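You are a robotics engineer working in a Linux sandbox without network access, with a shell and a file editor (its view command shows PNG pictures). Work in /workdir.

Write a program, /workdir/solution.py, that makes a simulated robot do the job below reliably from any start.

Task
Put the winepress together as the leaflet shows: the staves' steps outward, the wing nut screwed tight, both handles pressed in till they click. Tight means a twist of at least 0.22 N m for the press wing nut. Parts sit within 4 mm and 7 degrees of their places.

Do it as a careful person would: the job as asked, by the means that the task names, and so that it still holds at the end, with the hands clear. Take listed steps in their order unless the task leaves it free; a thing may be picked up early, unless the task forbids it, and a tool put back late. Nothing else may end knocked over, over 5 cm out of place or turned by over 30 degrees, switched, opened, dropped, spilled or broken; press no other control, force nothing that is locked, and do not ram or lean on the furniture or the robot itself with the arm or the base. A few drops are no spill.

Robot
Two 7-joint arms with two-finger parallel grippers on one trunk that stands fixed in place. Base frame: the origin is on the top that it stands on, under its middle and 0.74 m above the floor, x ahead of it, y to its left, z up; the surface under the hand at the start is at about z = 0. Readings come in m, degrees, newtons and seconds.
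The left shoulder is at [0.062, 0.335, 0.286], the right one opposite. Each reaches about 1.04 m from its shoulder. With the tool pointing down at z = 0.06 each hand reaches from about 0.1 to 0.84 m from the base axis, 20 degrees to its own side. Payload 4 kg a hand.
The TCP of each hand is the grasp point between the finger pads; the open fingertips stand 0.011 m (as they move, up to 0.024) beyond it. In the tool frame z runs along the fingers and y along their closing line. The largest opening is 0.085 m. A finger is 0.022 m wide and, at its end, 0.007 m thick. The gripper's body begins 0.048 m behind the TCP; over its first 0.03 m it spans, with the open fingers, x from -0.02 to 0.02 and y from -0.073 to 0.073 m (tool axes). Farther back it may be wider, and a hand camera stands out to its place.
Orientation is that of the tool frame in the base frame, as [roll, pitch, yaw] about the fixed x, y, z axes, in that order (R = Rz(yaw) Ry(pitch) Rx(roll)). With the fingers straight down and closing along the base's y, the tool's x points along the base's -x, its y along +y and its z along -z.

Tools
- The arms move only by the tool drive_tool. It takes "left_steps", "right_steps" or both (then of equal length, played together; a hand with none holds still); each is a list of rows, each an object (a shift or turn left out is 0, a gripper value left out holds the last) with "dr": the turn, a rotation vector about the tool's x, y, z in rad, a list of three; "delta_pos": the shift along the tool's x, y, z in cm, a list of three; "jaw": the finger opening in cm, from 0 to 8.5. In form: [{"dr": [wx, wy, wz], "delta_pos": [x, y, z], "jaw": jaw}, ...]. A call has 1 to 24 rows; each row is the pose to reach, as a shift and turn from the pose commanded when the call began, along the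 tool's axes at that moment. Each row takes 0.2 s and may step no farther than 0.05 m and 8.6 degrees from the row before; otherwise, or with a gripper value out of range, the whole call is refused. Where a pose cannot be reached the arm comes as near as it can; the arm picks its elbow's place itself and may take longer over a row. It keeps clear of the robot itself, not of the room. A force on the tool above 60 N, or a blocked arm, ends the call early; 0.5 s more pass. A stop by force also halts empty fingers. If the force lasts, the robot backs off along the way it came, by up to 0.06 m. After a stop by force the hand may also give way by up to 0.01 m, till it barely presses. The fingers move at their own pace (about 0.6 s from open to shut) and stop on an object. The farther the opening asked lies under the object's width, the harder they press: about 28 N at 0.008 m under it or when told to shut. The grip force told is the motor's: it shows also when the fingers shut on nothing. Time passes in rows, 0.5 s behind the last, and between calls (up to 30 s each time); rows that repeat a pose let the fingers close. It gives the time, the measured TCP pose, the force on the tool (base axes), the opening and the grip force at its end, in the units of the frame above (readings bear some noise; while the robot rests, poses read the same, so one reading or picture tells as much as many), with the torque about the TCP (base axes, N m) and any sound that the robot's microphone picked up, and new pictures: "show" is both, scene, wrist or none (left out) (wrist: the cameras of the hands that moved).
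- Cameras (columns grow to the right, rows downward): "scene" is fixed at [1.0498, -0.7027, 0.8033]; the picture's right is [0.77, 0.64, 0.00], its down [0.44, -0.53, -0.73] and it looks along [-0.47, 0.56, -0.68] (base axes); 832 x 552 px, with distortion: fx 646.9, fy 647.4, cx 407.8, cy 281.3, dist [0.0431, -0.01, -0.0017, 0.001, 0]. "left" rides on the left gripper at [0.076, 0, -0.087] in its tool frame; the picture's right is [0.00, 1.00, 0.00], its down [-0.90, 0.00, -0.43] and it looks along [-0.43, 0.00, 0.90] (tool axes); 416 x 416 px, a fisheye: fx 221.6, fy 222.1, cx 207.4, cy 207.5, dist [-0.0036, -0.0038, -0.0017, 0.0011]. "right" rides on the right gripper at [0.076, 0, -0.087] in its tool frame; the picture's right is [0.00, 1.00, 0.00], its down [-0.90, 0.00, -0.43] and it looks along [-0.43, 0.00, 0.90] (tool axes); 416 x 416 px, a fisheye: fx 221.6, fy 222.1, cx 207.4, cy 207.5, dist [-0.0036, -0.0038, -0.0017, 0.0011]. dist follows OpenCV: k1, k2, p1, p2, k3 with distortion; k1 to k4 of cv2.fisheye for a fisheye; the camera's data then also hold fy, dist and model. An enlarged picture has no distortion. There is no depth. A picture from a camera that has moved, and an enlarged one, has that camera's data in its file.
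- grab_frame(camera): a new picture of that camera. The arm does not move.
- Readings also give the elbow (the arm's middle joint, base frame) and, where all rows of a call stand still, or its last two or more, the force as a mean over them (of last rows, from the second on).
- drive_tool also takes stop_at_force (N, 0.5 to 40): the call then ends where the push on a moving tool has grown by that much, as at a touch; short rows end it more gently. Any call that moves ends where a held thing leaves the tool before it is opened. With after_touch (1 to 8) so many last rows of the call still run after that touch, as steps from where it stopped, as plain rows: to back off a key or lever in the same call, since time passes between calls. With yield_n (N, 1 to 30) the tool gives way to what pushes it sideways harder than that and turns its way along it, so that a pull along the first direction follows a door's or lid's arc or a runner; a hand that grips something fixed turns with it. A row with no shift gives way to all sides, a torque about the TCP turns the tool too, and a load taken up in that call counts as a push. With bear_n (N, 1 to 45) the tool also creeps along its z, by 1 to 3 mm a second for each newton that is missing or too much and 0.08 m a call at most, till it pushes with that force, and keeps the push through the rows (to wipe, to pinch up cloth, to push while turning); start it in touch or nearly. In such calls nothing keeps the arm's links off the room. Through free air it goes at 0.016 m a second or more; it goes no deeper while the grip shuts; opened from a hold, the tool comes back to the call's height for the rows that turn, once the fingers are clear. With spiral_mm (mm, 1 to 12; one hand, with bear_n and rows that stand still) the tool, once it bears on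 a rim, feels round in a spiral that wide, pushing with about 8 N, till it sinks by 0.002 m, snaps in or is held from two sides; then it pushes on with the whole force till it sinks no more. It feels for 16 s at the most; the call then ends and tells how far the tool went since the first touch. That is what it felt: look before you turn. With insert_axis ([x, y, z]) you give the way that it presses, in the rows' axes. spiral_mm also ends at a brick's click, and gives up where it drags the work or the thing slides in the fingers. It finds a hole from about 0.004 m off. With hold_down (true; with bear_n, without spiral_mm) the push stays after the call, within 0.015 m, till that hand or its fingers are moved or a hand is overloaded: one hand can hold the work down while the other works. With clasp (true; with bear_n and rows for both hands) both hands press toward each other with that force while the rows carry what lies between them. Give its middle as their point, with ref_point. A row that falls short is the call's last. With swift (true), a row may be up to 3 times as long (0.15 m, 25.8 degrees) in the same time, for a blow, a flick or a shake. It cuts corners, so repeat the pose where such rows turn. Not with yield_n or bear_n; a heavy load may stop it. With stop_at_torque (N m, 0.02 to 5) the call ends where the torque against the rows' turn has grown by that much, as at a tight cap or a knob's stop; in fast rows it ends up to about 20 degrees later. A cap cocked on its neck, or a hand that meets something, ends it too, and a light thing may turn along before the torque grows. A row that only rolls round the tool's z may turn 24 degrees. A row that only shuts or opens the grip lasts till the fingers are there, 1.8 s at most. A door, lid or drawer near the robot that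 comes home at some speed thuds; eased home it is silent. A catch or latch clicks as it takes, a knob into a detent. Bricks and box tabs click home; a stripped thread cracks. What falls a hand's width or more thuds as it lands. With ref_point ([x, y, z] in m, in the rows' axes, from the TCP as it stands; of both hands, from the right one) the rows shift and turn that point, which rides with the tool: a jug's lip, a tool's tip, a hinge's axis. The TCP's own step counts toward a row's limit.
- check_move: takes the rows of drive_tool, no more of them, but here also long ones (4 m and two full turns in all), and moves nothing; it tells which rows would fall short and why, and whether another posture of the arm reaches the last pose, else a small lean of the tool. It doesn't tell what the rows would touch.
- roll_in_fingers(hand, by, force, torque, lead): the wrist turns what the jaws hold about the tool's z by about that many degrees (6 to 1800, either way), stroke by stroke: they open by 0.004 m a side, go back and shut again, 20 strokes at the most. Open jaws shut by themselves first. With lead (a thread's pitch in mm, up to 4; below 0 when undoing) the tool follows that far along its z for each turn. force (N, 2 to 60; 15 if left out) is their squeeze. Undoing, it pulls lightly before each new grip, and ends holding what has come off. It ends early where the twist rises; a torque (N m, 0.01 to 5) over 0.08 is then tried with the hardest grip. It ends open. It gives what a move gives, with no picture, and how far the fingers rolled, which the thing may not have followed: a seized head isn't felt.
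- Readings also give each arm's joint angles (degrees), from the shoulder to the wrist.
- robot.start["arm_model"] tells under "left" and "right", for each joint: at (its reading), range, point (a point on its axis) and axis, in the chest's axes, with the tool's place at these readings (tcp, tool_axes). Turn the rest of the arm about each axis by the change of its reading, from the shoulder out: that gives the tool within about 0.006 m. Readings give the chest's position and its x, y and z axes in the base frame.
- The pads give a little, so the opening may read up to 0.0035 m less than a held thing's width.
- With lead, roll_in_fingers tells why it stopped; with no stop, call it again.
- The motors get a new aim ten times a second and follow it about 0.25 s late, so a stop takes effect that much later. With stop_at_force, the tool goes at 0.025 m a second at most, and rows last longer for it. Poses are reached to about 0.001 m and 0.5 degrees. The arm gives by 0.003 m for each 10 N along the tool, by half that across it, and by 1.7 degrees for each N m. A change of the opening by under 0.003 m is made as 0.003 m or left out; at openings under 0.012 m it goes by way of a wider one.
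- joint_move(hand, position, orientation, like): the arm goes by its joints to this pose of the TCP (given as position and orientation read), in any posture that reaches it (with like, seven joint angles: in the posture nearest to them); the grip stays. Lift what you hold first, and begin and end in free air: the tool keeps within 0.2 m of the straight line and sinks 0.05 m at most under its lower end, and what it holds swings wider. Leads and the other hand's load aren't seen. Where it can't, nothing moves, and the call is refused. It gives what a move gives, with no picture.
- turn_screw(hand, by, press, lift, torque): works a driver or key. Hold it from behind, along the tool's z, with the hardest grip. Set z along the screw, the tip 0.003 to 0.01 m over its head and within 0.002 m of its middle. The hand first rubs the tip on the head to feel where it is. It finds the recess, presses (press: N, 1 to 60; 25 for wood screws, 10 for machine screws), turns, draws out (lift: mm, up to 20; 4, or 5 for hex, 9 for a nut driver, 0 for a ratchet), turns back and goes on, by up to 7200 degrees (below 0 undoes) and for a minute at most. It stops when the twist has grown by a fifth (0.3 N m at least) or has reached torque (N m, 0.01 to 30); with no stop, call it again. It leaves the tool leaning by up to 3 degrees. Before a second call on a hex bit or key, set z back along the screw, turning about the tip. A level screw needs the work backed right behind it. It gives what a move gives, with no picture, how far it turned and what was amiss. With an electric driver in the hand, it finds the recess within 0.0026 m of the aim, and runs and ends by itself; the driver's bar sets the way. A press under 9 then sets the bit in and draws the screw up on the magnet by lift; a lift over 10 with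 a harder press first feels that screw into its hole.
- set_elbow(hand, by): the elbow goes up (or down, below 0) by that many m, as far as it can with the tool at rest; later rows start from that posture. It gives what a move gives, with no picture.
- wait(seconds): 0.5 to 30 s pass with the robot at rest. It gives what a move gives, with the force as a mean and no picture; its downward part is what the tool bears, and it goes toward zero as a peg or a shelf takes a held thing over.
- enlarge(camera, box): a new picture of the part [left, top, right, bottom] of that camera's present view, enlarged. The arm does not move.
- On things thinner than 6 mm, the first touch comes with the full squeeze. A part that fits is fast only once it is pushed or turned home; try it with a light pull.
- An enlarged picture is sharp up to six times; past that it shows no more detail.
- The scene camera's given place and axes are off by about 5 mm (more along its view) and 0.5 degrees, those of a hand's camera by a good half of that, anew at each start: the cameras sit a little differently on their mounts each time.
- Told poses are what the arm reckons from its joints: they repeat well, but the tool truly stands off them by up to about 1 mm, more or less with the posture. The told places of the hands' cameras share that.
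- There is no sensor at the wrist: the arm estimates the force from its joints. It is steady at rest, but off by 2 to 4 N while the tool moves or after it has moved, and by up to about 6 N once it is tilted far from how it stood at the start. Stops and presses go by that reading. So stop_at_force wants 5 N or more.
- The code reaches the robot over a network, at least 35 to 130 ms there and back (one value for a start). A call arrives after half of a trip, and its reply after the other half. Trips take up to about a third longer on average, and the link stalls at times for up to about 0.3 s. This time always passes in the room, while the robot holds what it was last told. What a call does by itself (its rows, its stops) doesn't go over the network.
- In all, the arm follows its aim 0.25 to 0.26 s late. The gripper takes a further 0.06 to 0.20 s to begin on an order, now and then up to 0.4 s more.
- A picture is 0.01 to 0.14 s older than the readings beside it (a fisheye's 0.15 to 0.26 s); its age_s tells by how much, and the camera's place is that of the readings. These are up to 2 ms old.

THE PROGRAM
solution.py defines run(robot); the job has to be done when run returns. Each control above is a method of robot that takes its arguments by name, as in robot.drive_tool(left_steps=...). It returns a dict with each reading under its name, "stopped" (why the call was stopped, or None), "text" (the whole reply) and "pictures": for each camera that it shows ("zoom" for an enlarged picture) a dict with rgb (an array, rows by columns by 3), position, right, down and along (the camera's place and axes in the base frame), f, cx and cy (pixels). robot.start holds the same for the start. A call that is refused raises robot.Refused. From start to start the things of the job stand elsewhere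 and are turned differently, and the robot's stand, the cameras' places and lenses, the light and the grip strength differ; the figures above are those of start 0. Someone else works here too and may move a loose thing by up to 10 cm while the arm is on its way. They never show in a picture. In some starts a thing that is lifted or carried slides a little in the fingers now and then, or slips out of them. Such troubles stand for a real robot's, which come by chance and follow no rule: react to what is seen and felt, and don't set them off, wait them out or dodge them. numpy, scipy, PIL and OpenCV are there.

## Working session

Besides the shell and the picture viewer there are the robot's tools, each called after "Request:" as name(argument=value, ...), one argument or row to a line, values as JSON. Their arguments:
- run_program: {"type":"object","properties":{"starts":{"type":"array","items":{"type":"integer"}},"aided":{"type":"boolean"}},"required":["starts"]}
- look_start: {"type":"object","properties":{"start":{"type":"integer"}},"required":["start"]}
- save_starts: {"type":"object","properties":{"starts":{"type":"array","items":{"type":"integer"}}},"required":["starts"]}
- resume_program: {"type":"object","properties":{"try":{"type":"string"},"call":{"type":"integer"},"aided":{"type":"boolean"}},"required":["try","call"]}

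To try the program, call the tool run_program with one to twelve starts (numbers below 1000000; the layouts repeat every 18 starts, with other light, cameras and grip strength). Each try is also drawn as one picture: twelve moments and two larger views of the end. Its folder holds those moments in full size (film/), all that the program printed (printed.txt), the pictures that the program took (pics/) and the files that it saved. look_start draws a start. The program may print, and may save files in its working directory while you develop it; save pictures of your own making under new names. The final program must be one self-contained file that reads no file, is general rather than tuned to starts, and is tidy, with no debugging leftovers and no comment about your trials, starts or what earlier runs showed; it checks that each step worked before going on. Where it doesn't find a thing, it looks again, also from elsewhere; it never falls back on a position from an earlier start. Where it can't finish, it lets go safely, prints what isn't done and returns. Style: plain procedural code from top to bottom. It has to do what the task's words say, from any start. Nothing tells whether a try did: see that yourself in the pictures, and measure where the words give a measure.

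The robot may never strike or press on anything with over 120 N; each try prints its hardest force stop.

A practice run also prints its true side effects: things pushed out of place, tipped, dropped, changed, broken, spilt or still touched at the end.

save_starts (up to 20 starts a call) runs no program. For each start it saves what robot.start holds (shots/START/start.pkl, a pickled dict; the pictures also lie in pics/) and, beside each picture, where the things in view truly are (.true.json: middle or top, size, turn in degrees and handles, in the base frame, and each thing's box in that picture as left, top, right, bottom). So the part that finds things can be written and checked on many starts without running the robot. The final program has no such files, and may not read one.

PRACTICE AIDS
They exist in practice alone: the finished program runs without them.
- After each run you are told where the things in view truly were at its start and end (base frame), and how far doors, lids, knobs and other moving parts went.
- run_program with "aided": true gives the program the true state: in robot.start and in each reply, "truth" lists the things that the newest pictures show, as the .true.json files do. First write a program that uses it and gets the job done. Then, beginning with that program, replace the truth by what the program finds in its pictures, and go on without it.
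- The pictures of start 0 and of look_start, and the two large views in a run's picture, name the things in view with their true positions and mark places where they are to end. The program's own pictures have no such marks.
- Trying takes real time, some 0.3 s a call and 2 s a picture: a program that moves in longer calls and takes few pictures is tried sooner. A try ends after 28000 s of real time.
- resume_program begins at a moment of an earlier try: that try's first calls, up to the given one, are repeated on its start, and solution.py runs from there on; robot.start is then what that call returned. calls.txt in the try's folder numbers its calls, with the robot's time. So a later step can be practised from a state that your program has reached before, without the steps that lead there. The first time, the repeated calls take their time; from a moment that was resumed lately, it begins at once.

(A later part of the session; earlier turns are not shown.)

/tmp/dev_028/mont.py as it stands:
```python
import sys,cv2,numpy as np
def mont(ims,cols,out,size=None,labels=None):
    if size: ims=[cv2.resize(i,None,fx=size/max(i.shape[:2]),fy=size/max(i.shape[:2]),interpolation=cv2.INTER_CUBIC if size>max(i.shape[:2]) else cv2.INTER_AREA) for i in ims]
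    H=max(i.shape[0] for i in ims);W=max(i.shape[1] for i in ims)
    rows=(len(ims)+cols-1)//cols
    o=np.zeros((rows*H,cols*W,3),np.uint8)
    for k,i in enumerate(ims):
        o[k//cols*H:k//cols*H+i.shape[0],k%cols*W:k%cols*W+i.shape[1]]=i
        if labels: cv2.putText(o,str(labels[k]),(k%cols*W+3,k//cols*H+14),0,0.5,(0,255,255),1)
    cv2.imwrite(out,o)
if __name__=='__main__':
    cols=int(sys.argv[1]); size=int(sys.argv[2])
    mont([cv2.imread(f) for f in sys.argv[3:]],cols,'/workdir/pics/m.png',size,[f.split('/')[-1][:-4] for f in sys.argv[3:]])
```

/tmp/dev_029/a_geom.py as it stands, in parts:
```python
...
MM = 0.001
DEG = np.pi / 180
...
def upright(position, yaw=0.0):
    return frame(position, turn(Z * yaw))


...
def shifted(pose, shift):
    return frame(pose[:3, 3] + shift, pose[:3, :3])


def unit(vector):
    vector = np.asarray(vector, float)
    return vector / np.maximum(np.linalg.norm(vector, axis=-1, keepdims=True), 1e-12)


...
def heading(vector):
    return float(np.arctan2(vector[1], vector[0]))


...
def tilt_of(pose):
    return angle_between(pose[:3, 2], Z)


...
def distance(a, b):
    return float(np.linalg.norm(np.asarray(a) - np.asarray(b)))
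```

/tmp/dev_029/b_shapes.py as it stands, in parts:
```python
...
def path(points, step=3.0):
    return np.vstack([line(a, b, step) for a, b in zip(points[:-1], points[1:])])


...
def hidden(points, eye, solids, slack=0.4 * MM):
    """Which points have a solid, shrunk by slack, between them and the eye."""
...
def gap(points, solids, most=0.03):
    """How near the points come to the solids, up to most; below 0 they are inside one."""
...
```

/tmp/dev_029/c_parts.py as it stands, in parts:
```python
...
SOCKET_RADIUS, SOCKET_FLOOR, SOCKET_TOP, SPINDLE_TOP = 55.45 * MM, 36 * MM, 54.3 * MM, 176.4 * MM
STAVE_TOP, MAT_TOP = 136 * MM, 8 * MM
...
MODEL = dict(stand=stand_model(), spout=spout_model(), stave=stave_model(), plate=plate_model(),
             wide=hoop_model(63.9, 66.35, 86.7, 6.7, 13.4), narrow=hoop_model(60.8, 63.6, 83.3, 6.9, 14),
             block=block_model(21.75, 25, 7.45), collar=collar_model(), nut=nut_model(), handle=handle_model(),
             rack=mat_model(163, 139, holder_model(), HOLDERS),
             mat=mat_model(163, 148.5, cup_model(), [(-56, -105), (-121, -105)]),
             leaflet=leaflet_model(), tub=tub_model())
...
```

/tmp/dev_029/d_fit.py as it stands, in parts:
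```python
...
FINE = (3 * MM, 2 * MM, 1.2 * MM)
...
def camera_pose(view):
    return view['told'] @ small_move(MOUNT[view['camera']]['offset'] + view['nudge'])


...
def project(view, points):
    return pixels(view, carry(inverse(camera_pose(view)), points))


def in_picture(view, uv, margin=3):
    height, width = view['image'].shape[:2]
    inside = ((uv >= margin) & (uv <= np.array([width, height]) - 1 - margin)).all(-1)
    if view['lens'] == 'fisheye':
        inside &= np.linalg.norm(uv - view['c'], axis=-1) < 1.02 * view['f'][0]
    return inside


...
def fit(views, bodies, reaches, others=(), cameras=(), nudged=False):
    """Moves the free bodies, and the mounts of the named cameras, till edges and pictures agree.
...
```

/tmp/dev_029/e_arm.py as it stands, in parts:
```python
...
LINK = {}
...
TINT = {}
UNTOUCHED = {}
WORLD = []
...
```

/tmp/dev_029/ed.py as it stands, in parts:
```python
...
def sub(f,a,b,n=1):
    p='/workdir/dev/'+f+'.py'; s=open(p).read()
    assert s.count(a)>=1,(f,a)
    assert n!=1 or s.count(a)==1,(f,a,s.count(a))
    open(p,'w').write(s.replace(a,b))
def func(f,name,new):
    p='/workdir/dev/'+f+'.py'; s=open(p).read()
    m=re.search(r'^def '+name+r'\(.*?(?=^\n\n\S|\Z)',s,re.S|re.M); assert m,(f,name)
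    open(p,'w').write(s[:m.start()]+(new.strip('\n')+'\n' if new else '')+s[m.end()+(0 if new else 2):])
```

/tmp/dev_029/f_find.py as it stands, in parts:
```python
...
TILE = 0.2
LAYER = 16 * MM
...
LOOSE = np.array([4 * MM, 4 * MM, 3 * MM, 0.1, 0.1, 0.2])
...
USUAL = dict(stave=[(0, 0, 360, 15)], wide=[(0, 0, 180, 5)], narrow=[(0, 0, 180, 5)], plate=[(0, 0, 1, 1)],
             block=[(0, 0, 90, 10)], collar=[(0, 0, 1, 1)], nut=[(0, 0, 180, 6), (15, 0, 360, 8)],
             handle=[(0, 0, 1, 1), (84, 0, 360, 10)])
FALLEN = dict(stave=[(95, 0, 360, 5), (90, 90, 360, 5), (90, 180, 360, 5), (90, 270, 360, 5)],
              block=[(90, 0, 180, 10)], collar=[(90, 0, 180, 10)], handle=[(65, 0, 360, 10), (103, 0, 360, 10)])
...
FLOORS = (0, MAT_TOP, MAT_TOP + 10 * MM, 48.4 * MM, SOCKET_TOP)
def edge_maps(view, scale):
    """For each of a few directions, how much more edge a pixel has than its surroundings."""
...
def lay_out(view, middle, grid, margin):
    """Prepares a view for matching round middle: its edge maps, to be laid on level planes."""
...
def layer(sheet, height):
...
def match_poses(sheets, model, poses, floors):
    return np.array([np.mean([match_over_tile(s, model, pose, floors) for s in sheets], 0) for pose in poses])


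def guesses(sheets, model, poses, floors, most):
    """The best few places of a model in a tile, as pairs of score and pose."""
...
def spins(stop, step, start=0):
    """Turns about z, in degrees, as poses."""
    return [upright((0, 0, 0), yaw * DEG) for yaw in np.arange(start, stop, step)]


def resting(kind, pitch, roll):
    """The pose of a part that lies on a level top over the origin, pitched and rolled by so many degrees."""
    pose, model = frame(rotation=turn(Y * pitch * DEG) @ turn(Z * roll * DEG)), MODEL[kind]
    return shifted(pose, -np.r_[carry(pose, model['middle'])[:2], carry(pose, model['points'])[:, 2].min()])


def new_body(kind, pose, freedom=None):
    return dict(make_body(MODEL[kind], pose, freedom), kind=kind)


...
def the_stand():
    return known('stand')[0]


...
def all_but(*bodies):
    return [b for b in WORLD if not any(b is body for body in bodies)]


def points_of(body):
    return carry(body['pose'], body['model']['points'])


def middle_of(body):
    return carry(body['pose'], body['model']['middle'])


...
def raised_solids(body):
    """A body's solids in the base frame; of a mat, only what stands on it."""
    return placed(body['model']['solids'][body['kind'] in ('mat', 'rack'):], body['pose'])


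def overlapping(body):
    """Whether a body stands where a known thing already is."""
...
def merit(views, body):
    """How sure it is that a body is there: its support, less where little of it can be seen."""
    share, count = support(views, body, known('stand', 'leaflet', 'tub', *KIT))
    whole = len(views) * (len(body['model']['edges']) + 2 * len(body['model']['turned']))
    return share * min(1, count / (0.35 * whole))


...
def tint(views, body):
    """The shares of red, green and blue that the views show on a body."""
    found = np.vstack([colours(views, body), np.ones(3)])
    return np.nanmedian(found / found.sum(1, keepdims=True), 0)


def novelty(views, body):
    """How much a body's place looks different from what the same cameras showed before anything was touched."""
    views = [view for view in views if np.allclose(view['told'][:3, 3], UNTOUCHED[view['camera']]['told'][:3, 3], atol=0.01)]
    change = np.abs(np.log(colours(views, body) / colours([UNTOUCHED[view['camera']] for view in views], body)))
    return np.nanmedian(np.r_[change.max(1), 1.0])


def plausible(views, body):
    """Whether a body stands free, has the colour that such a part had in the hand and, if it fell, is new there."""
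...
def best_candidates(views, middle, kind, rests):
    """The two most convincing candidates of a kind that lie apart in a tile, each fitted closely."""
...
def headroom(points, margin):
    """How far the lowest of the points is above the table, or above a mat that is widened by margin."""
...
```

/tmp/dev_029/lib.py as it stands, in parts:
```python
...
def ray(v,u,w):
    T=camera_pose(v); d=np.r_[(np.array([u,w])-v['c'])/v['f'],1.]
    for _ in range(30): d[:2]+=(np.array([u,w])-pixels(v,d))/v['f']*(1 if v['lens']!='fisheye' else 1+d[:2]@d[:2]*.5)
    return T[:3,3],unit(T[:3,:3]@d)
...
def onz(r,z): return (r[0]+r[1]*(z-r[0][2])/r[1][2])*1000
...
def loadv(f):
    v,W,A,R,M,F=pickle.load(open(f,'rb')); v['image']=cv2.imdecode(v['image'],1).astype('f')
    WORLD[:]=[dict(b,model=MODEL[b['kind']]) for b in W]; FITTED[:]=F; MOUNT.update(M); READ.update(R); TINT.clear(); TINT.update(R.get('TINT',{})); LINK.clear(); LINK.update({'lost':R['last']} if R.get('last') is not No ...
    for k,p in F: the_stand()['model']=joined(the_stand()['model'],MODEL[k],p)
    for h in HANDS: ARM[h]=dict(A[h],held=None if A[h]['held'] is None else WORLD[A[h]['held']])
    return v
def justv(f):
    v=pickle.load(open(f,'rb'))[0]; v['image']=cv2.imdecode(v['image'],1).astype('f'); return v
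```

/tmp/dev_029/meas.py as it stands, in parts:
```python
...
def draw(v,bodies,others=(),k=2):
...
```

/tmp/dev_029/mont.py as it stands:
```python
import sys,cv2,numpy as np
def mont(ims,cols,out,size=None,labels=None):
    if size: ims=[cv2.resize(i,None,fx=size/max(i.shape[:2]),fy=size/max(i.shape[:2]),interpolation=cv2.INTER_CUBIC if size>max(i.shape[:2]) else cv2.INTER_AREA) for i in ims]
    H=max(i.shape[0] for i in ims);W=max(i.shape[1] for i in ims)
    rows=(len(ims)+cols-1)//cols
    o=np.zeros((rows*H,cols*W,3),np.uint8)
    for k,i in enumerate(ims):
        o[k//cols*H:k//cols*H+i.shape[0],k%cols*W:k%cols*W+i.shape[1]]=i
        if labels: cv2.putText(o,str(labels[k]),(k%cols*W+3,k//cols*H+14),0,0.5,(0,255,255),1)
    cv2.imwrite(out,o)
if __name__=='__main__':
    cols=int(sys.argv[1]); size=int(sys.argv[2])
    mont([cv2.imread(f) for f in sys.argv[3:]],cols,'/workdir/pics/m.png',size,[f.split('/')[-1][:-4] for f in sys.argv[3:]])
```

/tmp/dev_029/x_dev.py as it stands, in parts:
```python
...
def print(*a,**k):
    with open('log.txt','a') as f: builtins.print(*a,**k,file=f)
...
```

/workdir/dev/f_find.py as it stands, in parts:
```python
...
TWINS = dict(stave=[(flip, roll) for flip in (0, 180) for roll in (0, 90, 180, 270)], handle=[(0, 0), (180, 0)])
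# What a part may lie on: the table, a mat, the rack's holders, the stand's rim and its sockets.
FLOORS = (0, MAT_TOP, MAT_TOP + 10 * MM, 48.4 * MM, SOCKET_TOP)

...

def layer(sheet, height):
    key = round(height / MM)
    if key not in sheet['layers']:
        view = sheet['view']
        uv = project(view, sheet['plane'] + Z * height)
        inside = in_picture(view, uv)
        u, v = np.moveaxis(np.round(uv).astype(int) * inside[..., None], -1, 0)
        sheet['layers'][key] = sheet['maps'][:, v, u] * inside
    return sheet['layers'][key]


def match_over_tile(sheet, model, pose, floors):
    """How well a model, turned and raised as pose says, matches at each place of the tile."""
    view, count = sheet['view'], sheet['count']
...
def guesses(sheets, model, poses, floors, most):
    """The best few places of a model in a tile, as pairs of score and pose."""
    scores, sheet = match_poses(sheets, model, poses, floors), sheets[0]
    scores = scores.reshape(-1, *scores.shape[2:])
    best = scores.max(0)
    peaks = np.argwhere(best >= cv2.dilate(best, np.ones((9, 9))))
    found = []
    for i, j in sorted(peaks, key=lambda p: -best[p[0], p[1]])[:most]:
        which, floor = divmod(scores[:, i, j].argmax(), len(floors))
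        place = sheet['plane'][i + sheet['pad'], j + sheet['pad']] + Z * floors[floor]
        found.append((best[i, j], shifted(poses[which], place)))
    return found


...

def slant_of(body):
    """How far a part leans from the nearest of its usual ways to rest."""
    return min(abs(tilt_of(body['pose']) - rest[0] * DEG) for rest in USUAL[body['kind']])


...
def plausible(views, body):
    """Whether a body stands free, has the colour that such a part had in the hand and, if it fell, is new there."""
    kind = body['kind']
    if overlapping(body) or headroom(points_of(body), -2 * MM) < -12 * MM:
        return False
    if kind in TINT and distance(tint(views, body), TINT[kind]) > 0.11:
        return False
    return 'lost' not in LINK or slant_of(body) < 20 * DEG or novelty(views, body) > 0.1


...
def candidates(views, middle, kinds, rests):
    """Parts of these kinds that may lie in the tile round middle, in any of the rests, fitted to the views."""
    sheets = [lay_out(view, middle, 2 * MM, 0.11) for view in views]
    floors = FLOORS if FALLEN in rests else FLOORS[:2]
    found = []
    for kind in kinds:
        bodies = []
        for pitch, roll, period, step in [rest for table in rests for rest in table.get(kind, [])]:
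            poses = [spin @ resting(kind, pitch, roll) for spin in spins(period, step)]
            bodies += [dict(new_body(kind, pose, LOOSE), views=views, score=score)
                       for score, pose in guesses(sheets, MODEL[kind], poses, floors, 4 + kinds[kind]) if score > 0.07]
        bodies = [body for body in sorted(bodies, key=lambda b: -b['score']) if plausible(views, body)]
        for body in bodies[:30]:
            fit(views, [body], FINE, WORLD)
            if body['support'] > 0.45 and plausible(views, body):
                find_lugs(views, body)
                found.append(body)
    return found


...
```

View /workdir/pics/m.png

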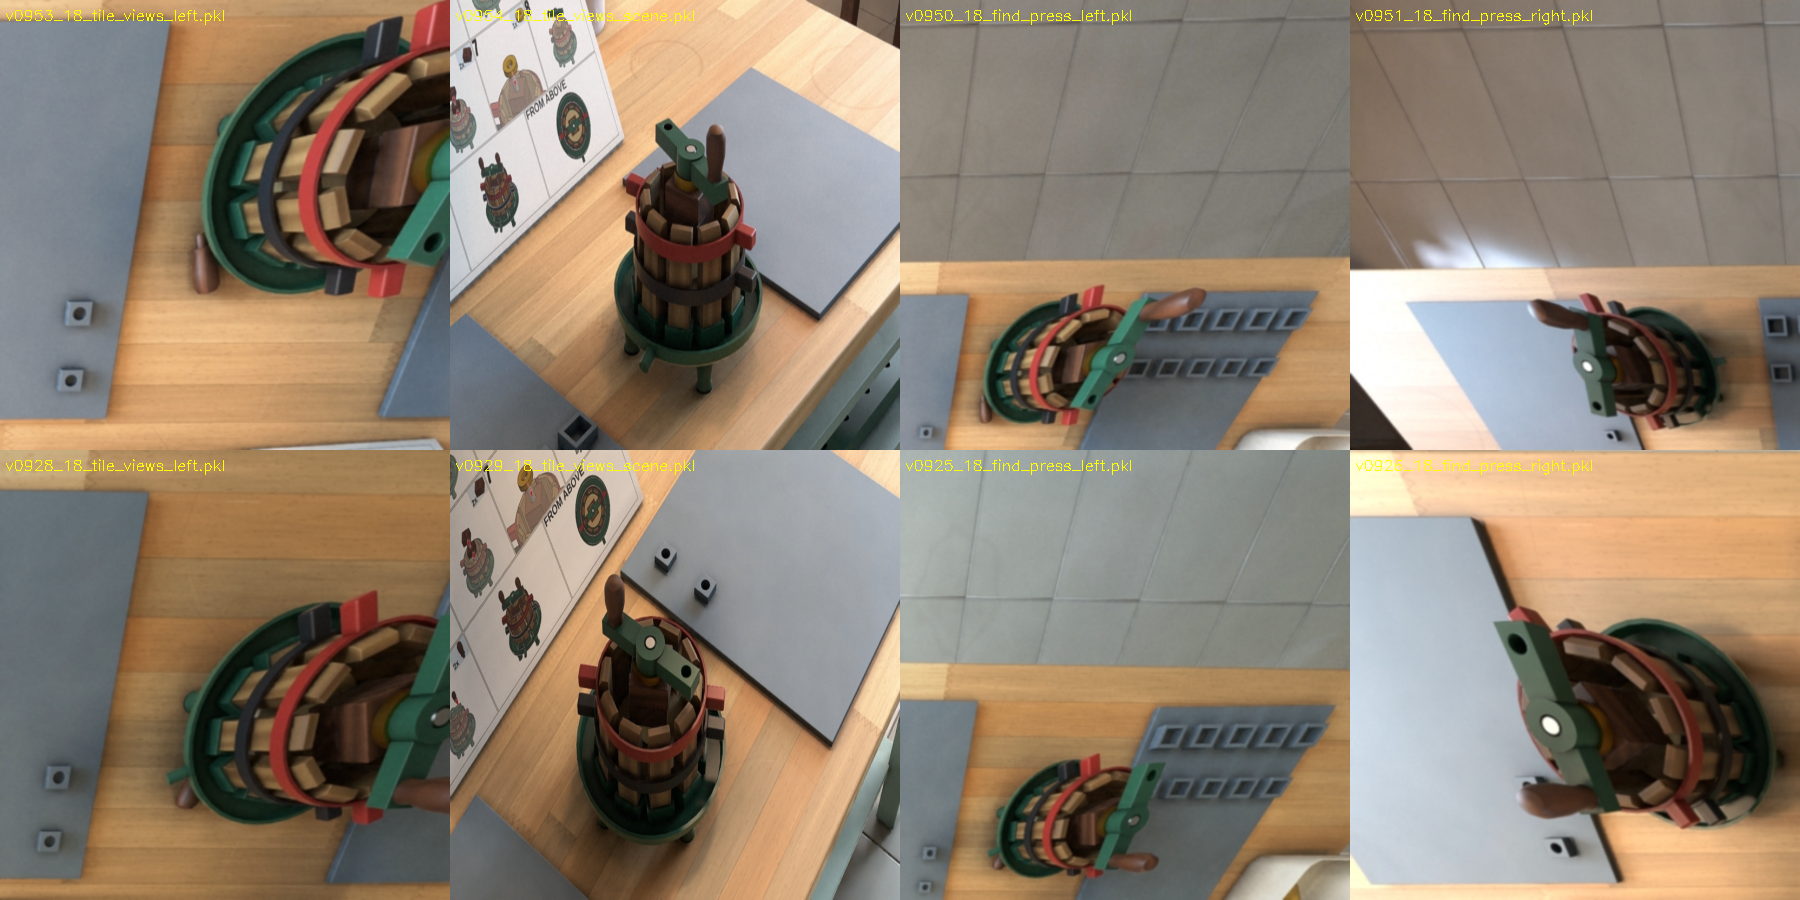

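```bash
cd /workdir; cat > /tmp/r2.py <<'E'
exec(open('/workdir/dev/lib.py').read())
import glob
k=int(sys.argv[1])
d=f'/workdir/runs/029_start{k}/'
for f in sorted(glob.glob(d+'v*_0_survey_*'))[:3]:
    v=justv(f); UNTOUCHED[v['camera']]=v
fs=sorted(glob.glob(d+'v*_18_tile_views_*'))
views=[justv(fs[0]),loadv(fs[1])]
mid=LINK['lost']*(1,1,0); print(mid,TINT, [b['kind'] for b in WORLD])
for vs in (views,views[:1]):
    sheets=[lay_out(view, mid, 2*MM, 0.11) for view in vs]
    for pitch,roll,period,step in USUAL['handle']+FALLEN['handle']:
        poses=[spin@resting('handle',pitch,roll) for spin in spins(period,step)]
        for score,pose in guesses(sheets,MODEL['handle'],poses,FLOORS,5):
            b=dict(new_body('handle',pose,LOOSE)); 
            pl=plausible(vs,b); fit(vs,[b],FINE,WORLD)
            print(len(vs),pitch,f'{score:.3f}',(middle_of(dict(b,pose=pose))*1000).round(),pl,'->',(middle_of(b)*1000).round(),f"sup {b['support']:.2f}/{b['shown']} merit {merit(vs,b):.2f} ov {overlapping(b)} tint {distance(tint(vs,b),TINT['handle']):.2f} nov {novelty(vs,b):.2f}")
E
python3 /tmp/r2.py 8
```

```text
[0.47 0.09 0.  ] {'stave': array([0.43, 0.33, 0.24]), 'wide': array([0.33, 0.33, 0.35]), 'narrow': array([0.52, 0.25, 0.23]), 'plate': array([0.4 , 0.34, 0.27]), 'block': array([0.42, 0.31, 0.27]), 'collar': array([0.46, 0.36, 0.17]), 'nut': array([0.3 , 0.37, 0.34]), 'handle': array([0.38, 0.32, 0.31])} ['stand', 'mat', 'rack', 'leaflet', 'tub']
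2 0 0.201 [461. 185.  44.] True -> [460. 183.  45.] sup 0.64/33 merit 0.38 ov False tint 0.08 nov 0.20
2 0 0.167 [503. 131.  80.] True -> [504. 129.  80.] sup 0.58/57 merit 0.58 ov False tint 0.08 nov 0.10
2 0 0.157 [495. 141.  74.] True -> [493. 140.  77.] sup 0.36/48 merit 0.32 ov False tint 0.10 nov 0.06
2 0 0.148 [485. 153.  74.] True -> [482. 155.  72.] sup 0.40/63 merit 0.40 ov False tint 0.08 nov 0.23
2 0 0.107 [515.  15.  44.] False -> [515.  15.  44.] sup 0.00/0 merit 0.00 ov True tint 0.05 nov 1.00
2 84 0.148 [459. 185.  65.] True -> [459. 184.  63.] sup 0.35/74 merit 0.35 ov False tint 0.08 nov 0.11
2 84 0.141 [543.  -9.  59.] False -> [543.  -9.  59.] sup 0.00/0 merit 0.00 ov True tint 0.05 nov 1.00
2 84 0.134 [553.  -3.  59.] False -> [553.  -4.  57.] sup 0.00/0 merit 0.00 ov True tint 0.05 nov 1.00
2 84 0.133 [441. 151.  65.] True -> [440. 151.  61.] sup 0.41/87 merit 0.41 ov False tint 0.07 nov 0.07
2 84 0.133 [553. 101.  18.] False -> [553. 105.  25.] sup 0.55/49 merit 0.49 ov True tint 0.10 nov 0.09
2 65 0.157 [555.  11.  15.] False -> [555.  11.  15.] sup 0.00/0 merit 0.00 ov True tint 0.05 nov 1.00
2 65 0.153 [477.  99.  15.] True -> [476. 101.  17.] sup 0.50/58 merit 0.50 ov False tint 0.08 nov 0.06
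2 65 0.147 [521. 151.  33.] True -> [516. 153.  35.] sup 0.16/61 merit 0.16 ov False tint 0.09 nov 0.10
2 65 0.147 [557.  57.  33.] False -> [557.  57.  33.] sup 0.00/0 merit 0.00 ov True tint 0.21 nov 0.87
2 65 0.144 [421.  59.  23.] True -> [422.  58.  23.] sup 0.28/70 merit 0.28 ov False tint 0.09 nov 0.09
2 103 0.143 [427.  57.  32.] True -> [427.  59.  30.] sup 0.32/73 merit 0.32 ov False tint 0.08 nov 0.09
2 103 0.135 [521. 105.  32.] True -> [520. 106.  29.] sup 0.51/60 merit 0.51 ov False tint 0.08 nov 0.10
2 103 0.133 [391. 155.  14.] True -> [389. 154.  10.] sup 0.56/42 merit 0.63 ov True tint 0.07 nov 0.08
2 103 0.133 [549.   1.  14.] True -> [549.   1.  14.] sup 0.00/0 merit 0.00 ov False tint 0.05 nov 1.00
2 103 0.130 [547.  11.  14.] True -> [547.  11.  14.] sup 0.00/0 merit 0.00 ov False tint 0.05 nov 1.00
1 0 0.178 [515.   9.  34.] False -> [515.   9.  34.] sup 0.00/0 merit 0.00 ov True tint 0.05 nov 1.00
1 0 0.168 [411. 185.  74.] True -> [410. 186.  74.] sup 0.54/51 merit 0.54 ov False tint 0.08 nov 0.12
1 0 0.166 [401. 175.  34.] True -> [400. 176.  34.] sup 0.54/28 merit 0.54 ov False tint 0.07 nov 0.19
1 0 0.161 [467. 183.  74.] True -> [466. 182.  74.] sup 0.64/52 merit 0.64 ov False tint 0.07 nov 0.16
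1 0 0.155 [459. 173.  34.] True -> [459. 174.  33.] sup 0.53/48 merit 0.52 ov False tint 0.08 nov 0.26
1 84 0.229 [571.   1.  59.] False -> [569.   1.  57.] sup 0.00/0 merit 0.00 ov True tint 0.05 nov 1.00
1 84 0.203 [553.  -3.  59.] False -> [553.  -4.  57.] sup 0.00/0 merit 0.00 ov True tint 0.05 nov 1.00
1 84 0.179 [551.  13.  28.] False -> [551.  13.  28.] sup 0.00/0 merit 0.00 ov True tint 0.05 nov 1.00
1 84 0.178 [541.  -3.  65.] False -> [542.  -2.  64.] sup 0.75/4 merit 0.11 ov True tint 0.05 nov 1.00
1 84 0.178 [537.  31.  10.] True -> [537.  31.  10.] sup 0.00/0 merit 0.00 ov False tint 0.05 nov 1.00
1 65 0.196 [381. 177.  69.] True -> [381. 177.  67.] sup 0.51/61 merit 0.51 ov False tint 0.08 nov 0.06
1 65 0.190 [541.  -5.  63.] False -> [544.  -1.  63.] sup 0.80/5 merit 0.15 ov True tint 0.02 nov 0.96
1 65 0.176 [555.  11.  15.] False -> [555.  11.  15.] sup 0.00/0 merit 0.00 ov True tint 0.05 nov 1.00
1 65 0.172 [573.  13.  15.] False -> [573.  13.  15.] sup 0.00/0 merit 0.00 ov True tint 0.05 nov 1.00
1 65 0.170 [477. 103.  23.] True -> [477. 104.  23.] sup 0.52/58 merit 0.52 ov False tint 0.08 nov 0.06
1 103 0.201 [391. 155.  14.] True -> [390. 155.  12.] sup 0.55/43 merit 0.63 ov True tint 0.07 nov 0.08
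1 103 0.186 [529.  29.  14.] True -> [529.  29.  14.] sup 0.00/0 merit 0.00 ov False tint 0.05 nov 1.00
1 103 0.177 [551.   1.  14.] True -> [551.   1.  14.] sup 0.00/0 merit 0.00 ov False tint 0.05 nov 1.00
1 103 0.172 [457. 155.  14.] True -> [455. 155.  13.] sup 0.54/40 merit 0.65 ov True tint 0.06 nov 0.13
1 103 0.170 [573.  69.  62.] False -> [572.  70.  65.] sup 0.66/48 merit 0.66 ov True tint 0.14 nov 0.31
```

```bash
cd /workdir; cat > /tmp/e1.py <<'E'
exec(open('/workdir/dev/ed.py').read())
func('f_find','lay_out','''def lay_out(view, middle, grid, margin, solids=()):
    """Prepares a view for matching round middle: its edge maps, to be laid on level planes where no solids hide them."""
    scale = view['f'][0] / distance(camera_pose(view)[:3, 3], middle)
    pad = int(margin / grid)
    count = int(TILE / grid) + 1
    steps = (np.arange(count + 2 * pad) - pad - (count - 1) / 2) * grid
    plane = middle + np.stack(np.broadcast_arrays(steps[:, None], steps[None], 0.0), -1)
    return dict(view=view, maps=edge_maps(view, scale), plane=plane, pad=pad, count=count, grid=grid,
                middle=middle, solids=solids, layers={})
''')
func('f_find','layer','''def layer(sheet, height):
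    key = round(height / MM)
    if key not in sheet['layers']:
        view, plane = sheet['view'], sheet['plane'] + Z * height
        eye, coarse = camera_pose(view)[:3, 3], plane[::2, ::2]
        ahead = coarse + unit(eye - coarse) * LAYER
        covered = hidden(ahead.reshape(-1, 3), eye, sheet['solids'], -MM).reshape(coarse.shape[:2])
        uv = project(view, plane)
        inside = in_picture(view, uv) & ~covered.repeat(2, 0).repeat(2, 1)[:len(plane), :len(plane)]
        u, v = np.moveaxis(np.round(uv).astype(int) * inside[..., None], -1, 0)
        sheet['layers'][key] = sheet['maps'][:, v, u] * inside
    return sheet['layers'][key]
''')
sub('f_find',"    sheets = [lay_out(view, middle, 2 * MM, 0.11) for view in views]\n","    sheets = [lay_out(view, middle, 2 * MM, 0.11, raised_solids(the_stand()) + view['solids']) for view in views]\n")
E
cat dev/ed.py; python3 /tmp/e1.py; sed -i 's/lay_out(view, mid, 2\*MM, 0.11)/lay_out(view, mid, 2*MM, 0.11, raised_solids(the_stand())+view["solids"])/' /tmp/r2.py; time python3 /tmp/r2.py 8
```

```text
import re
def sub(f,a,b,n=1):
    p='/workdir/dev/'+f+'.py'; s=open(p).read()
    assert s.count(a)>=1,(f,a)
    assert n!=1 or s.count(a)==1,(f,a,s.count(a))
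    open(p,'w').write(s.replace(a,b))
def func(f,name,new):
    p='/workdir/dev/'+f+'.py'; s=open(p).read()
    m=re.search(r'^def '+name+r'\(.*?(?=^\n\n\S|\Z)',s,re.S|re.M); assert m,(f,name)
    open(p,'w').write(s[:m.start()]+(new.strip('\n')+'\n' if new else '')+s[m.end()+(0 if new else 2):])
[0.47 0.09 0.  ] {'stave': array([0.43, 0.33, 0.24]), 'wide': array([0.33, 0.33, 0.35]), 'narrow': array([0.52, 0.25, 0.23]), 'plate': array([0.4 , 0.34, 0.27]), 'block': array([0.42, 0.31, 0.27]), 'collar': array([0.46, 0.36, 0.17]), 'nut': array([0.3 , 0.37, 0.34]), 'handle': array([0.38, 0.32, 0.31])} ['stand', 'mat', 'rack', 'leaflet', 'tub']
2 0 0.082 [401. 175.  34.] True -> [398. 175.  30.] sup 0.47/35 merit 0.30 ov False tint 0.07 nov 0.19
2 0 0.079 [411. 185.  74.] True -> [409. 185.  72.] sup 0.27/104 merit 0.27 ov False tint 0.06 nov 0.14
2 0 0.079 [463. 175.  34.] True -> [462. 175.  34.] sup 0.44/44 merit 0.39 ov False tint 0.07 nov 0.23
2 0 0.076 [461. 187.  44.] True -> [459. 186.  40.] sup 0.56/33 merit 0.34 ov False tint 0.08 nov 0.20
2 0 0.064 [515.  37.  74.] False -> [515.  37.  73.] sup 0.59/41 merit 0.44 ov True tint 0.03 nov 0.83
2 84 0.103 [389. 117.  59.] True -> [389. 118.  59.] sup 0.41/124 merit 0.41 ov False tint 0.07 nov 0.09
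2 84 0.086 [459. 183.  65.] True -> [459. 184.  64.] sup 0.42/77 merit 0.42 ov False tint 0.08 nov 0.10
2 84 0.085 [381. 171.  18.] False -> [381. 171.  20.] sup 0.32/82 merit 0.32 ov True tint 0.07 nov 0.07
2 84 0.083 [457. 169.  10.] False -> [455. 169.   9.] sup 0.55/37 merit 0.48 ov True tint 0.07 nov 0.06
2 84 0.079 [393.  79.  65.] True -> [390.  79.  62.] sup 0.32/124 merit 0.32 ov False tint 0.08 nov 0.07
2 65 0.105 [401. 167.  69.] True -> [402. 167.  71.] sup 0.39/89 merit 0.39 ov False tint 0.04 nov 0.16
2 65 0.099 [469.  11.  69.] True -> [468.  14.  69.] sup 0.28/68 merit 0.28 ov False tint 0.08 nov 0.14
2 65 0.093 [381. 177.  69.] True -> [381. 177.  67.] sup 0.36/110 merit 0.36 ov False tint 0.07 nov 0.07
2 65 0.093 [391. 119.  63.] True -> [389. 119.  61.] sup 0.37/124 merit 0.37 ov False tint 0.07 nov 0.08
2 65 0.089 [463. 167.  69.] True -> [462. 165.  67.] sup 0.49/69 merit 0.49 ov False tint 0.03 nov 0.18
2 103 0.105 [467.  13.  68.] True -> [469.  14.  69.] sup 0.33/78 merit 0.33 ov False tint 0.08 nov 0.12
2 103 0.103 [375. 103.  22.] True -> [376. 103.  22.] sup 0.46/111 merit 0.46 ov False tint 0.10 nov 0.06
2 103 0.103 [391. 155.  14.] True -> [389. 154.  10.] sup 0.56/42 merit 0.63 ov True tint 0.07 nov 0.08
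2 103 0.095 [391. 119.  62.] True -> [389. 120.  59.] sup 0.37/124 merit 0.37 ov False tint 0.07 nov 0.08
2 103 0.090 [387. 137.  32.] True -> [391. 138.  35.] sup 0.38/112 merit 0.38 ov False tint 0.06 nov 0.07
1 0 0.168 [411. 185.  74.] True -> [410. 186.  74.] sup 0.54/51 merit 0.54 ov False tint 0.08 nov 0.12
1 0 0.166 [401. 175.  34.] True -> [400. 176.  34.] sup 0.54/28 merit 0.54 ov False tint 0.07 nov 0.19
1 0 0.161 [467. 183.  74.] True -> [466. 182.  74.] sup 0.64/52 merit 0.64 ov False tint 0.07 nov 0.16
1 0 0.155 [459. 173.  34.] True -> [459. 174.  33.] sup 0.53/48 merit 0.52 ov False tint 0.08 nov 0.26
1 0 0.127 [515.  37.  74.] False -> [515.  37.  73.] sup 0.59/41 merit 0.59 ov True tint 0.03 nov 0.83
1 84 0.166 [457. 169.  10.] False -> [455. 169.   9.] sup 0.55/37 merit 0.48 ov True tint 0.07 nov 0.06
1 84 0.165 [565. 123.  28.] False -> [563. 123.  26.] sup 0.59/59 merit 0.59 ov False tint 0.14 nov 0.17
1 84 0.158 [561. 135.  59.] False -> [559. 136.  60.] sup 0.54/58 merit 0.54 ov False tint 0.13 nov 0.13
1 84 0.157 [405. 185.  65.] True -> [404. 183.  64.] sup 0.56/59 merit 0.56 ov False tint 0.08 nov 0.09
1 84 0.157 [391. 161.  18.] False -> [391. 159.  16.] sup 0.54/56 merit 0.60 ov True tint 0.07 nov 0.08
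1 65 0.196 [381. 177.  69.] True -> [381. 177.  67.] sup 0.51/61 merit 0.51 ov False tint 0.08 nov 0.06
1 65 0.170 [477. 103.  23.] True -> [477. 104.  23.] sup 0.52/58 merit 0.52 ov False tint 0.08 nov 0.06
1 65 0.168 [455. 153.  23.] True -> [454. 153.  24.] sup 0.51/63 merit 0.51 ov False tint 0.06 nov 0.12
1 65 0.167 [391. 153.  23.] True -> [392. 153.  23.] sup 0.49/62 merit 0.49 ov False tint 0.06 nov 0.12
1 65 0.167 [401. 167.  69.] True -> [401. 166.  66.] sup 0.49/63 merit 0.49 ov False tint 0.05 nov 0.17
1 103 0.201 [391. 155.  14.] True -> [390. 155.  12.] sup 0.55/43 merit 0.63 ov True tint 0.07 nov 0.08
1 103 0.172 [457. 155.  14.] True -> [455. 155.  13.] sup 0.54/40 merit 0.65 ov True tint 0.06 nov 0.13
1 103 0.167 [381. 105.  32.] True -> [380. 107.  30.] sup 0.51/61 merit 0.51 ov False tint 0.10 nov 0.06
1 103 0.164 [477. 103.  22.] True -> [477. 103.  19.] sup 0.57/57 merit 0.57 ov False tint 0.09 nov 0.03
1 103 0.160 [373. 121.  68.] True -> [372. 120.  64.] sup 0.47/61 merit 0.47 ov False tint 0.10 nov 0.09
real	0m3.680s
user	0m5.003s
sys	0m0.231s
```

```bash
cd /workdir; cat > /tmp/r3.py <<'E'
exec(open('/workdir/dev/lib.py').read())
import glob
d=f'/workdir/runs/029_start8/'
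for f in sorted(glob.glob(d+'v*_0_survey_*'))[:3]:
    v=justv(f); UNTOUCHED[v['camera']]=v
fs=sorted(glob.glob(d+'v*_18_tile_views_*'))
views=[justv(fs[0]),loadv(fs[1])]
v=views[0]; s=v['image'].shape[0]/450; print(v['image'].shape,v['f'])
a=onz(ray(v,199*s,233*s),0.004); b=onz(ray(v,206*s,292*s),0.010); print(a,b)
mid=(a+b)/2000*(1,1,0); yaw=heading(b-a)
body=new_body('handle',shifted(upright((0,0,0),yaw)@resting('handle',84,0),mid),LOOSE)
i0=draw(v,[body],WORLD,2)
fit(views,[body],FINE,WORLD); print(middle_of(body),body['support'],body['shown'],merit(views,body),novelty(views,body),tint(views,body),overlapping(body))
sheet=lay_out(v,LINK['lost']*(1,1,0),2*MM,0.11,raised_solids(the_stand()))
sc=match_poses([sheet],MODEL['handle'],[sp@resting('handle',84,0) for sp in spins(360,10)],[0]).max((0,1))
i,j=np.round((mid-sheet['middle'])[:2]/.002).astype(int)+50; print(sc[i-3:i+4,j-3:j+4])
cv2.imwrite('/workdir/pics/m.png',np.hstack([i0,draw(v,[body],WORLD,2)]))
E
python3 /tmp/r3.py
```

```text
(416, 416, 3) [459.7 459.7]
[523.58  66.32   4.  ] [472.94  50.93  10.  ]
[0.5  0.06 0.01] 0.875 40 0.6410256410256411 0.4255265 [0.42 0.31 0.27] False
[[0.1  0.11 0.09 0.09 0.09 0.09 0.11]
 [0.06 0.06 0.06 0.08 0.06 0.08 0.08]
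 [0.11 0.09 0.11 0.09 0.08 0.1  0.12]
 [0.08 0.1  0.12 0.08 0.09 0.09 0.09]
 [0.03 0.07 0.06 0.04 0.06 0.06 0.04]
 [0.02 0.03 0.03 0.03 0.03 0.04 0.05]
 [0.03 0.03 0.03 0.02 0.02 0.04 0.04]]
```

View /workdir/pics/m.png

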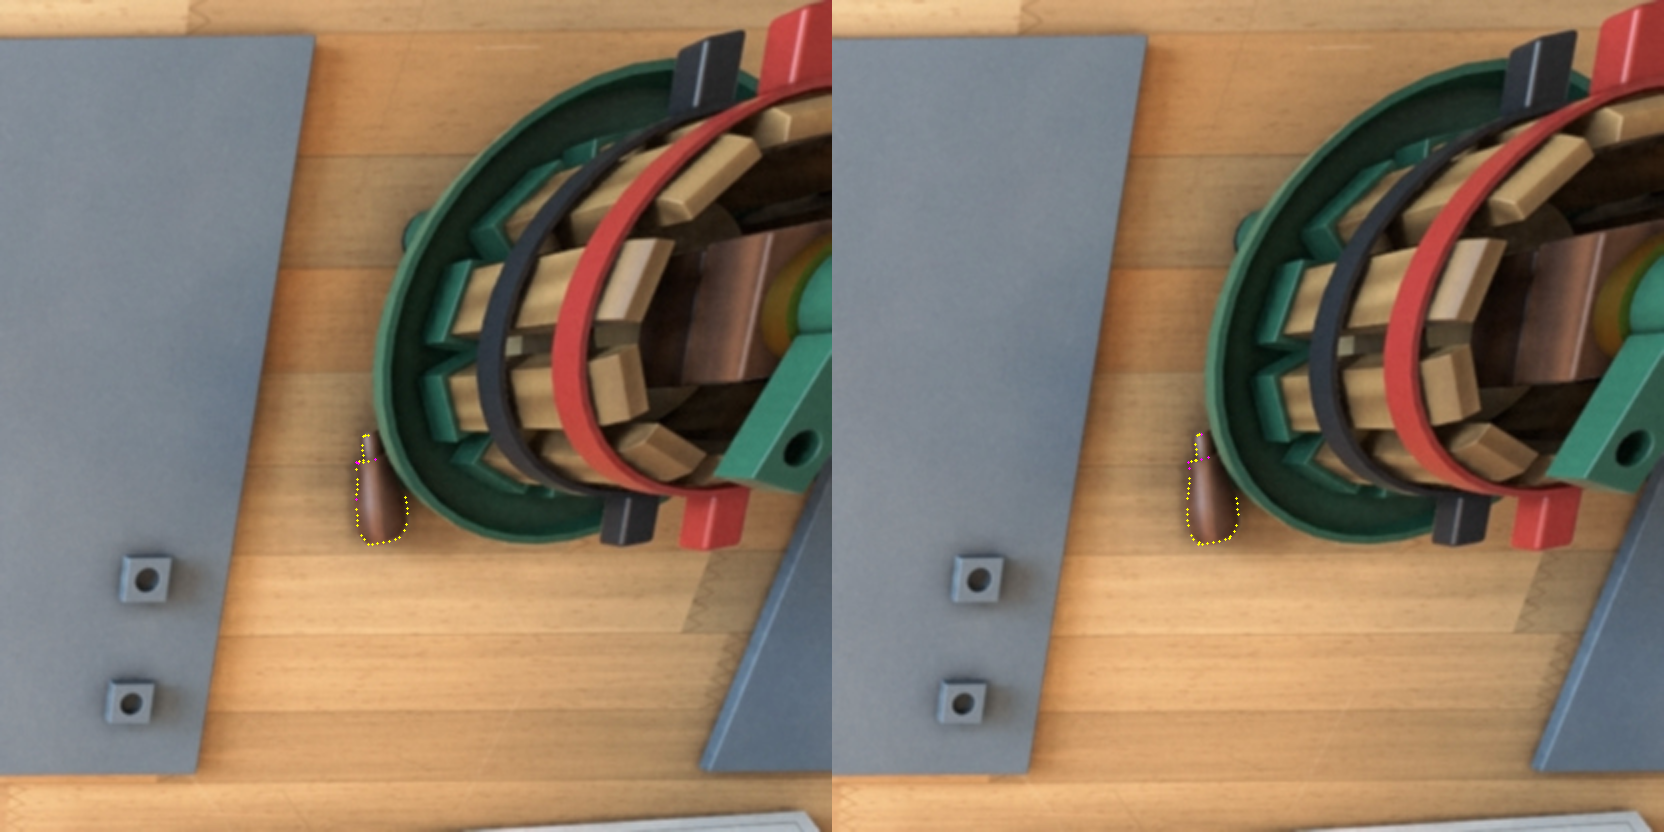

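```bash
cd /workdir; cat > /tmp/e2.py <<'E'
exec(open('/workdir/dev/ed.py').read())
sub('f_find','''def slant_of(body):''','''def afloat(body):
    """Whether a body touches nothing that could bear it."""
    points, solids = points_of(body), [solid for rival in all_but(body) for solid in raised_solids(rival)]
    return headroom(points, 0.0) > 12 * MM and gap(points, solids) > 8 * MM


def slant_of(body):''')
sub('f_find','''    """Whether a body stands free, has the colour that such a part had in the hand and, if it fell, is new there."""
    kind = body['kind']
    if overlapping(body) or headroom(points_of(body), -2 * MM) < -12 * MM:''','''    """Whether a body rests freely, has the colour that such a part had in the hand and, if it fell, is new there."""
    kind = body['kind']
    if overlapping(body) or afloat(body) or headroom(points_of(body), -2 * MM) < -12 * MM:''')
sub('f_find','''    scores, sheet = match_poses(sheets, model, poses, floors), sheets[0]
    scores = scores.reshape(-1, *scores.shape[2:])
''','''    scores, sheet = match_poses(sheets, model, poses, floors), sheets[0]
    places = sheet['plane'][sheet['pad']:-sheet['pad'], sheet['pad']:-sheet['pad']]
    for k in np.flatnonzero(np.isin(floors, STAND_FLOORS)):
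        scores[:, k] *= np.linalg.norm(places - the_stand()['pose'][:3, 3], axis=-1) < 0.1
    scores = scores.reshape(-1, *scores.shape[2:])
''')
sub('f_find','''        place = sheet['plane'][i + sheet['pad'], j + sheet['pad']] + Z * floors[floor]
        found.append((best[i, j], shifted(poses[which], place)))
''','''        found.append((best[i, j], shifted(poses[which], places[i, j] + Z * floors[floor])))
''')
sub('f_find','''# What a part may lie on: the table, a mat, the rack's holders, the stand's rim and its sockets.
FLOORS = (0, MAT_TOP, MAT_TOP + 10 * MM, 48.4 * MM, SOCKET_TOP)''','''# What a part may lie on: the stand's rim and its sockets, the table, a mat and the rack's holders.
STAND_FLOORS = (48.4 * MM, SOCKET_TOP)
FLOORS = (0, MAT_TOP, MAT_TOP + 10 * MM) + STAND_FLOORS''')
E
python3 /tmp/e2.py
sed 's#/workdir/dev/#/tmp/dev_029/#g' dev/lib.py > /tmp/lib_old.py
cat > /tmp/r4.py <<'E'
import sys
exec(open(sys.argv[1]).read())
import glob,re
for d in sorted(glob.glob('/workdir/runs/02[89]_start*/')):
    UNTOUCHED.clear()
    for f in sorted(glob.glob(d+'v*_0_survey_*'))[:3]:
        v=justv(f); UNTOUCHED[v['camera']]=v
    tv=sorted(glob.glob(d+'v*tile_views*'))
    L=open(d+'log.txt').read().splitlines()
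    for n,l in enumerate(L):
        m=re.match(r'DROP (\d+) (\w+) \[\d+s #(\d+)',l)
        if not m: continue
        kind=m[2]; c=int(m[3]); fs=[f for f in tv if int(os.path.basename(f)[1:5])>c][:2]
        if len(fs)<2: continue
        views=[justv(fs[0]),loadv(fs[1])]
        mid=LINK['lost']*(1,1,0)
        t0=time.time()
        found=best_candidates(views,mid,kind,[USUAL,FALLEN]); t1=time.time()-t0
        for b in found: b['merit']=merit(views,b)+b['score']
        found.sort(key=lambda b:-b['merit'])
        w=[x for x in L[n:] if x.startswith('  take')][:1]
        print(d[-12:],m[1],kind,f'{t1:.0f}s',' '.join(f"({middle_of(b)[0]*1000:.0f},{middle_of(b)[1]*1000:.0f},{middle_of(b)[2]*1000:.0f};t{tilt_of(b['pose'])/DEG:.0f}|{b['merit']:.2f})" for b in found[:4]),'T',w and w[0].split('] ',1)[1].split(' cost')[0],flush=True)
E
export OMP_NUM_THREADS=1 OPENBLAS_NUM_THREADS=1; (python3 /tmp/r4.py /tmp/lib_old.py > /tmp/o_old.txt 2>&1 &) ; timeout 560 python3 /tmp/r4.py dev/lib.py > /tmp/o_new.txt 2>&1; paste -d'\n' <(sed 's/ T .*//' /tmp/o_old.txt) <(cut -d' ' -f4- /tmp/o_new.txt | sed 's/^/                     /') | cut -c1-150
```

```text
028_start11/ 0 stave 21s (540,-417,73;t100|0.77) (558,-418,67;t90|0.76)
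                     11s (525,-415,20;t97|0.72) T right [ 520.71 -421.07  111.36]
028_start11/ 1 stave 22s (466,-110,7;t87|0.87)
                     22s (466,-110,7;t87|0.87) T right [ 562.57 -249.93  113.11]
028_start11/ 2 stave 22s (546,-135,51;t0|1.13) (458,-151,5;t101|0.83)
                     21s (546,-135,51;t0|1.13) (458,-151,5;t101|0.83) T right [ 543.28 -136.63  105.11]
028_start11/ 3 stave 23s (607,-159,17;t79|1.02) (607,-159,17;t79|0.97)
                     23s (607,-159,17;t79|1.02) (607,-159,17;t79|0.97) T right [ 613.99 -134.47   30.26]
028_start12/ 0 stave 22s (675,31,7;t84|0.87) (679,26,16;t97|0.79)
                     23s (675,31,7;t84|0.86) (679,26,16;t97|0.79) T left [701.19  11.21  27.12]
028_start12/ 1 stave 20s (615,-368,60;t1|1.04) (563,-400,47;t105|0.70)
                     20s (615,-368,60;t1|1.04) T right [ 611.66 -367.18  113.11]
028_start12/ 2 stave 20s (644,-90,18;t95|0.88)
                     20s (644,-90,18;t95|0.88) T left [635.12 -51.46  31.58]
028_start12/ 3 stave 12s (565,-312,25;t98|1.09)
                     11s (565,-312,25;t98|1.09) T left [ 541.64 -313.61   35.16]
028_start14/ 0 stave 21s (511,-303,16;t94|1.24) (503,-287,17;t80|0.74)
                     21s (511,-303,16;t94|1.24) (503,-287,17;t80|0.74) T right [ 491.42 -261.74   35.86]
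028_start14/ 1 stave 24s (570,-35,51;t0|0.95) (582,24,24;t93|0.71)
                     24s (570,-35,51;t0|0.95) (582,24,24;t93|0.70) T right [567.4  -35.39 105.11]
028_start14/ 2 stave 24s (575,-149,17;t89|1.08) (594,-118,57;t91|0.80)
                     22s (575,-149,17;t89|1.08) (575,-149,17;t89|1.01) T right [ 571.43 -104.91   27.66]
028_start14/ 3 stave 23s (651,-147,58;t1|1.03) (661,-131,54;t176|0.74)
                     23s (651,-147,58;t1|1.03) (661,-131,54;t176|0.74) T right [ 648.19 -146.77  113.11]
028_start15/ 0 stave 20s (486,-292,16;t90|1.17) (486,-292,14;t94|1.06)
                     21s (486,-292,16;t90|1.17) (486,-292,14;t94|1.06) T right [ 480.49 -325.81   38.54]
028_start15/ 1 stave 4s 
                     25s (519,-25,71;t92|0.59) T right [526.06 -26.47 143.97]
/029_start1/ 9 stave 14s (596,-387,26;t95|0.78)
                     12s (596,-387,26;t95|0.78) T right [ 583.54 -396.63   43.01]
/029_start1/ 11 narrow 5s (433,255,16;t0|1.16)
                     4s (433,255,16;t0|1.16) T left [509.07 248.39  34.58]
/029_start1/ 13 block 3s (523,-241,21;t1|1.30) (538,-251,52;t5|0.68)
                     3s (523,-241,21;t1|1.30) (536,-140,13;t8|0.60) T right [ 523.09 -240.86   42.75]
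/029_start1/ 15 collar 3s (461,-246,14;t2|1.45) (474,-256,41;t3|0.78)
                     2s (461,-246,14;t2|1.45) T right [ 461.08 -246.62   32.97]
/029_start1/ 16 nut 5s (665,323,18;t0|1.30) (679,276,65;t3|0.61)
                     3s (665,323,18;t0|1.30) T left [664.57 322.5   35.1 ]
/029_start1/ 17 handle 4s (551,129,19;t85|1.03) (505,84,30;t5|0.63)
                     3s (551,129,19;t85|1.03) T left [517.5  208.37  35.51]
/029_start6/ 4 stave 23s (608,-153,12;t109|0.78)
                     22s (608,-153,12;t109|0.78) T right [ 602.9  -296.66   61.13]
/029_start6/ 11 narrow 4s (460,362,14;t1|1.07)
                     4s (460,362,14;t1|1.07) T left [413.59 300.75  34.58]
/029_start6/ 12 plate 3s (490,-314,32;t0|1.30) (490,-314,33;t0|1.06)
                     2s (490,-314,32;t0|1.30) T right [ 490.42 -314.71   68.28]
/029_start6/ 13 block 2s (508,-193,32;t90|1.06)
                     3s (508,-193,32;t90|1.06) (453,-143,19;t8|0.58) T right [ 566.28 -276.4    42.75]
/029_start6/ 16 nut 4s (678,381,16;t2|1.09) (687,348,51;t2|0.68)
                     3s (678,381,16;t2|1.09) T left [678.1  379.96  35.1 ]
/029_start6/ 17 handle 4s (475,152,19;t83|1.14) (414,121,64;t83|0.62)
                     4s (475,152,19;t83|1.14) (460,121,21;t78|0.60) T left [567.25 411.37  36.29]
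/029_start6/ 18 handle 2s (482,15,11;t77|0.63)
                     3s  T []
/029_start8/ 6 stave 23s (569,-259,30;t89|1.17) (573,-253,27;t94|0.91)
                     23s (569,-259,30;t89|1.17) (573,-253,27;t94|0.91) T right [ 582.31 -238.98   42.64]
/029_start8/ 11 narrow 4s (459,215,15;t1|1.00)
                     4s (459,215,15;t1|1.00) T left [531.18 238.76  34.58]
/029_start8/ 12 plate 2s (427,-387,31;t0|1.06)
                     2s (427,-387,31;t0|1.06) T right [ 426.47 -387.28   68.28]
/029_start8/ 14 block 2s (502,-282,21;t2|1.30)
                     2s (502,-282,21;t2|1.30) T right [ 501.69 -282.74   42.75]
/029_start8/ 15 collar 2s (447,-139,6;t1|1.23) (458,-150,17;t1|0.79)
                     3s (447,-139,6;t1|1.23) (458,-150,17;t1|0.79) T right [ 446.86 -138.49   31.02]
/029_start8/ 16 nut 3s (591,238,17;t1|1.21)
                     3s (591,238,17;t1|1.21) T left [590.73 237.17  35.1 ]
/029_start8/ 18 handle 4s (504,129,79;t1|0.73)
                     4s (454,153,24;t65|0.61) T []
/029_start9/ 1 stave 22s (598,-154,51;t1|1.01) (605,-172,69;t3|0.82)
                     22s (598,-154,51;t1|1.01) (595,-202,9;t105|0.64) T right [ 594.78 -154.78  105.11]
/029_start9/ 10 wide 5s (612,96,15;t0|0.97)
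                     6s (612,96,15;t0|0.97) T left [576.6  165.74  34.59]
/029_start9/ 14 block 3s (517,-188,12;t2|0.99) (524,-206,29;t85|0.76)
                     3s (517,-188,12;t2|0.99) (524,-206,29;t85|0.76) T right [ 517.47 -187.66   34.75]
/029_start9/ 15 collar 2s (449,-191,5;t1|1.31) (457,-206,20;t1|0.81)
                     3s (449,-191,5;t1|1.31) (457,-206,20;t1|0.81) T right [ 448.74 -190.88   32.77]
/029_start9/ 16 nut 3s (651,304,29;t1|0.79)
                     3s (651,304,29;t1|0.79) T left [647.26 322.87  35.1 ]
/029_start9/ 17 handle 3s (498,51,41;t1|1.02) (496,42,25;t0|1.00)
                     4s (497,45,30;t0|1.02) (405,59,31;t115|0.58) T left [496.24  42.73  63.24]
/029_start9/ 18 handle 4s (360,169,11;t84|1.00) (375,181,21;t11|0.77)
                     4s (360,169,11;t84|0.98) (376,183,28;t2|0.67) T left [377.42 185.91  26.86]
```

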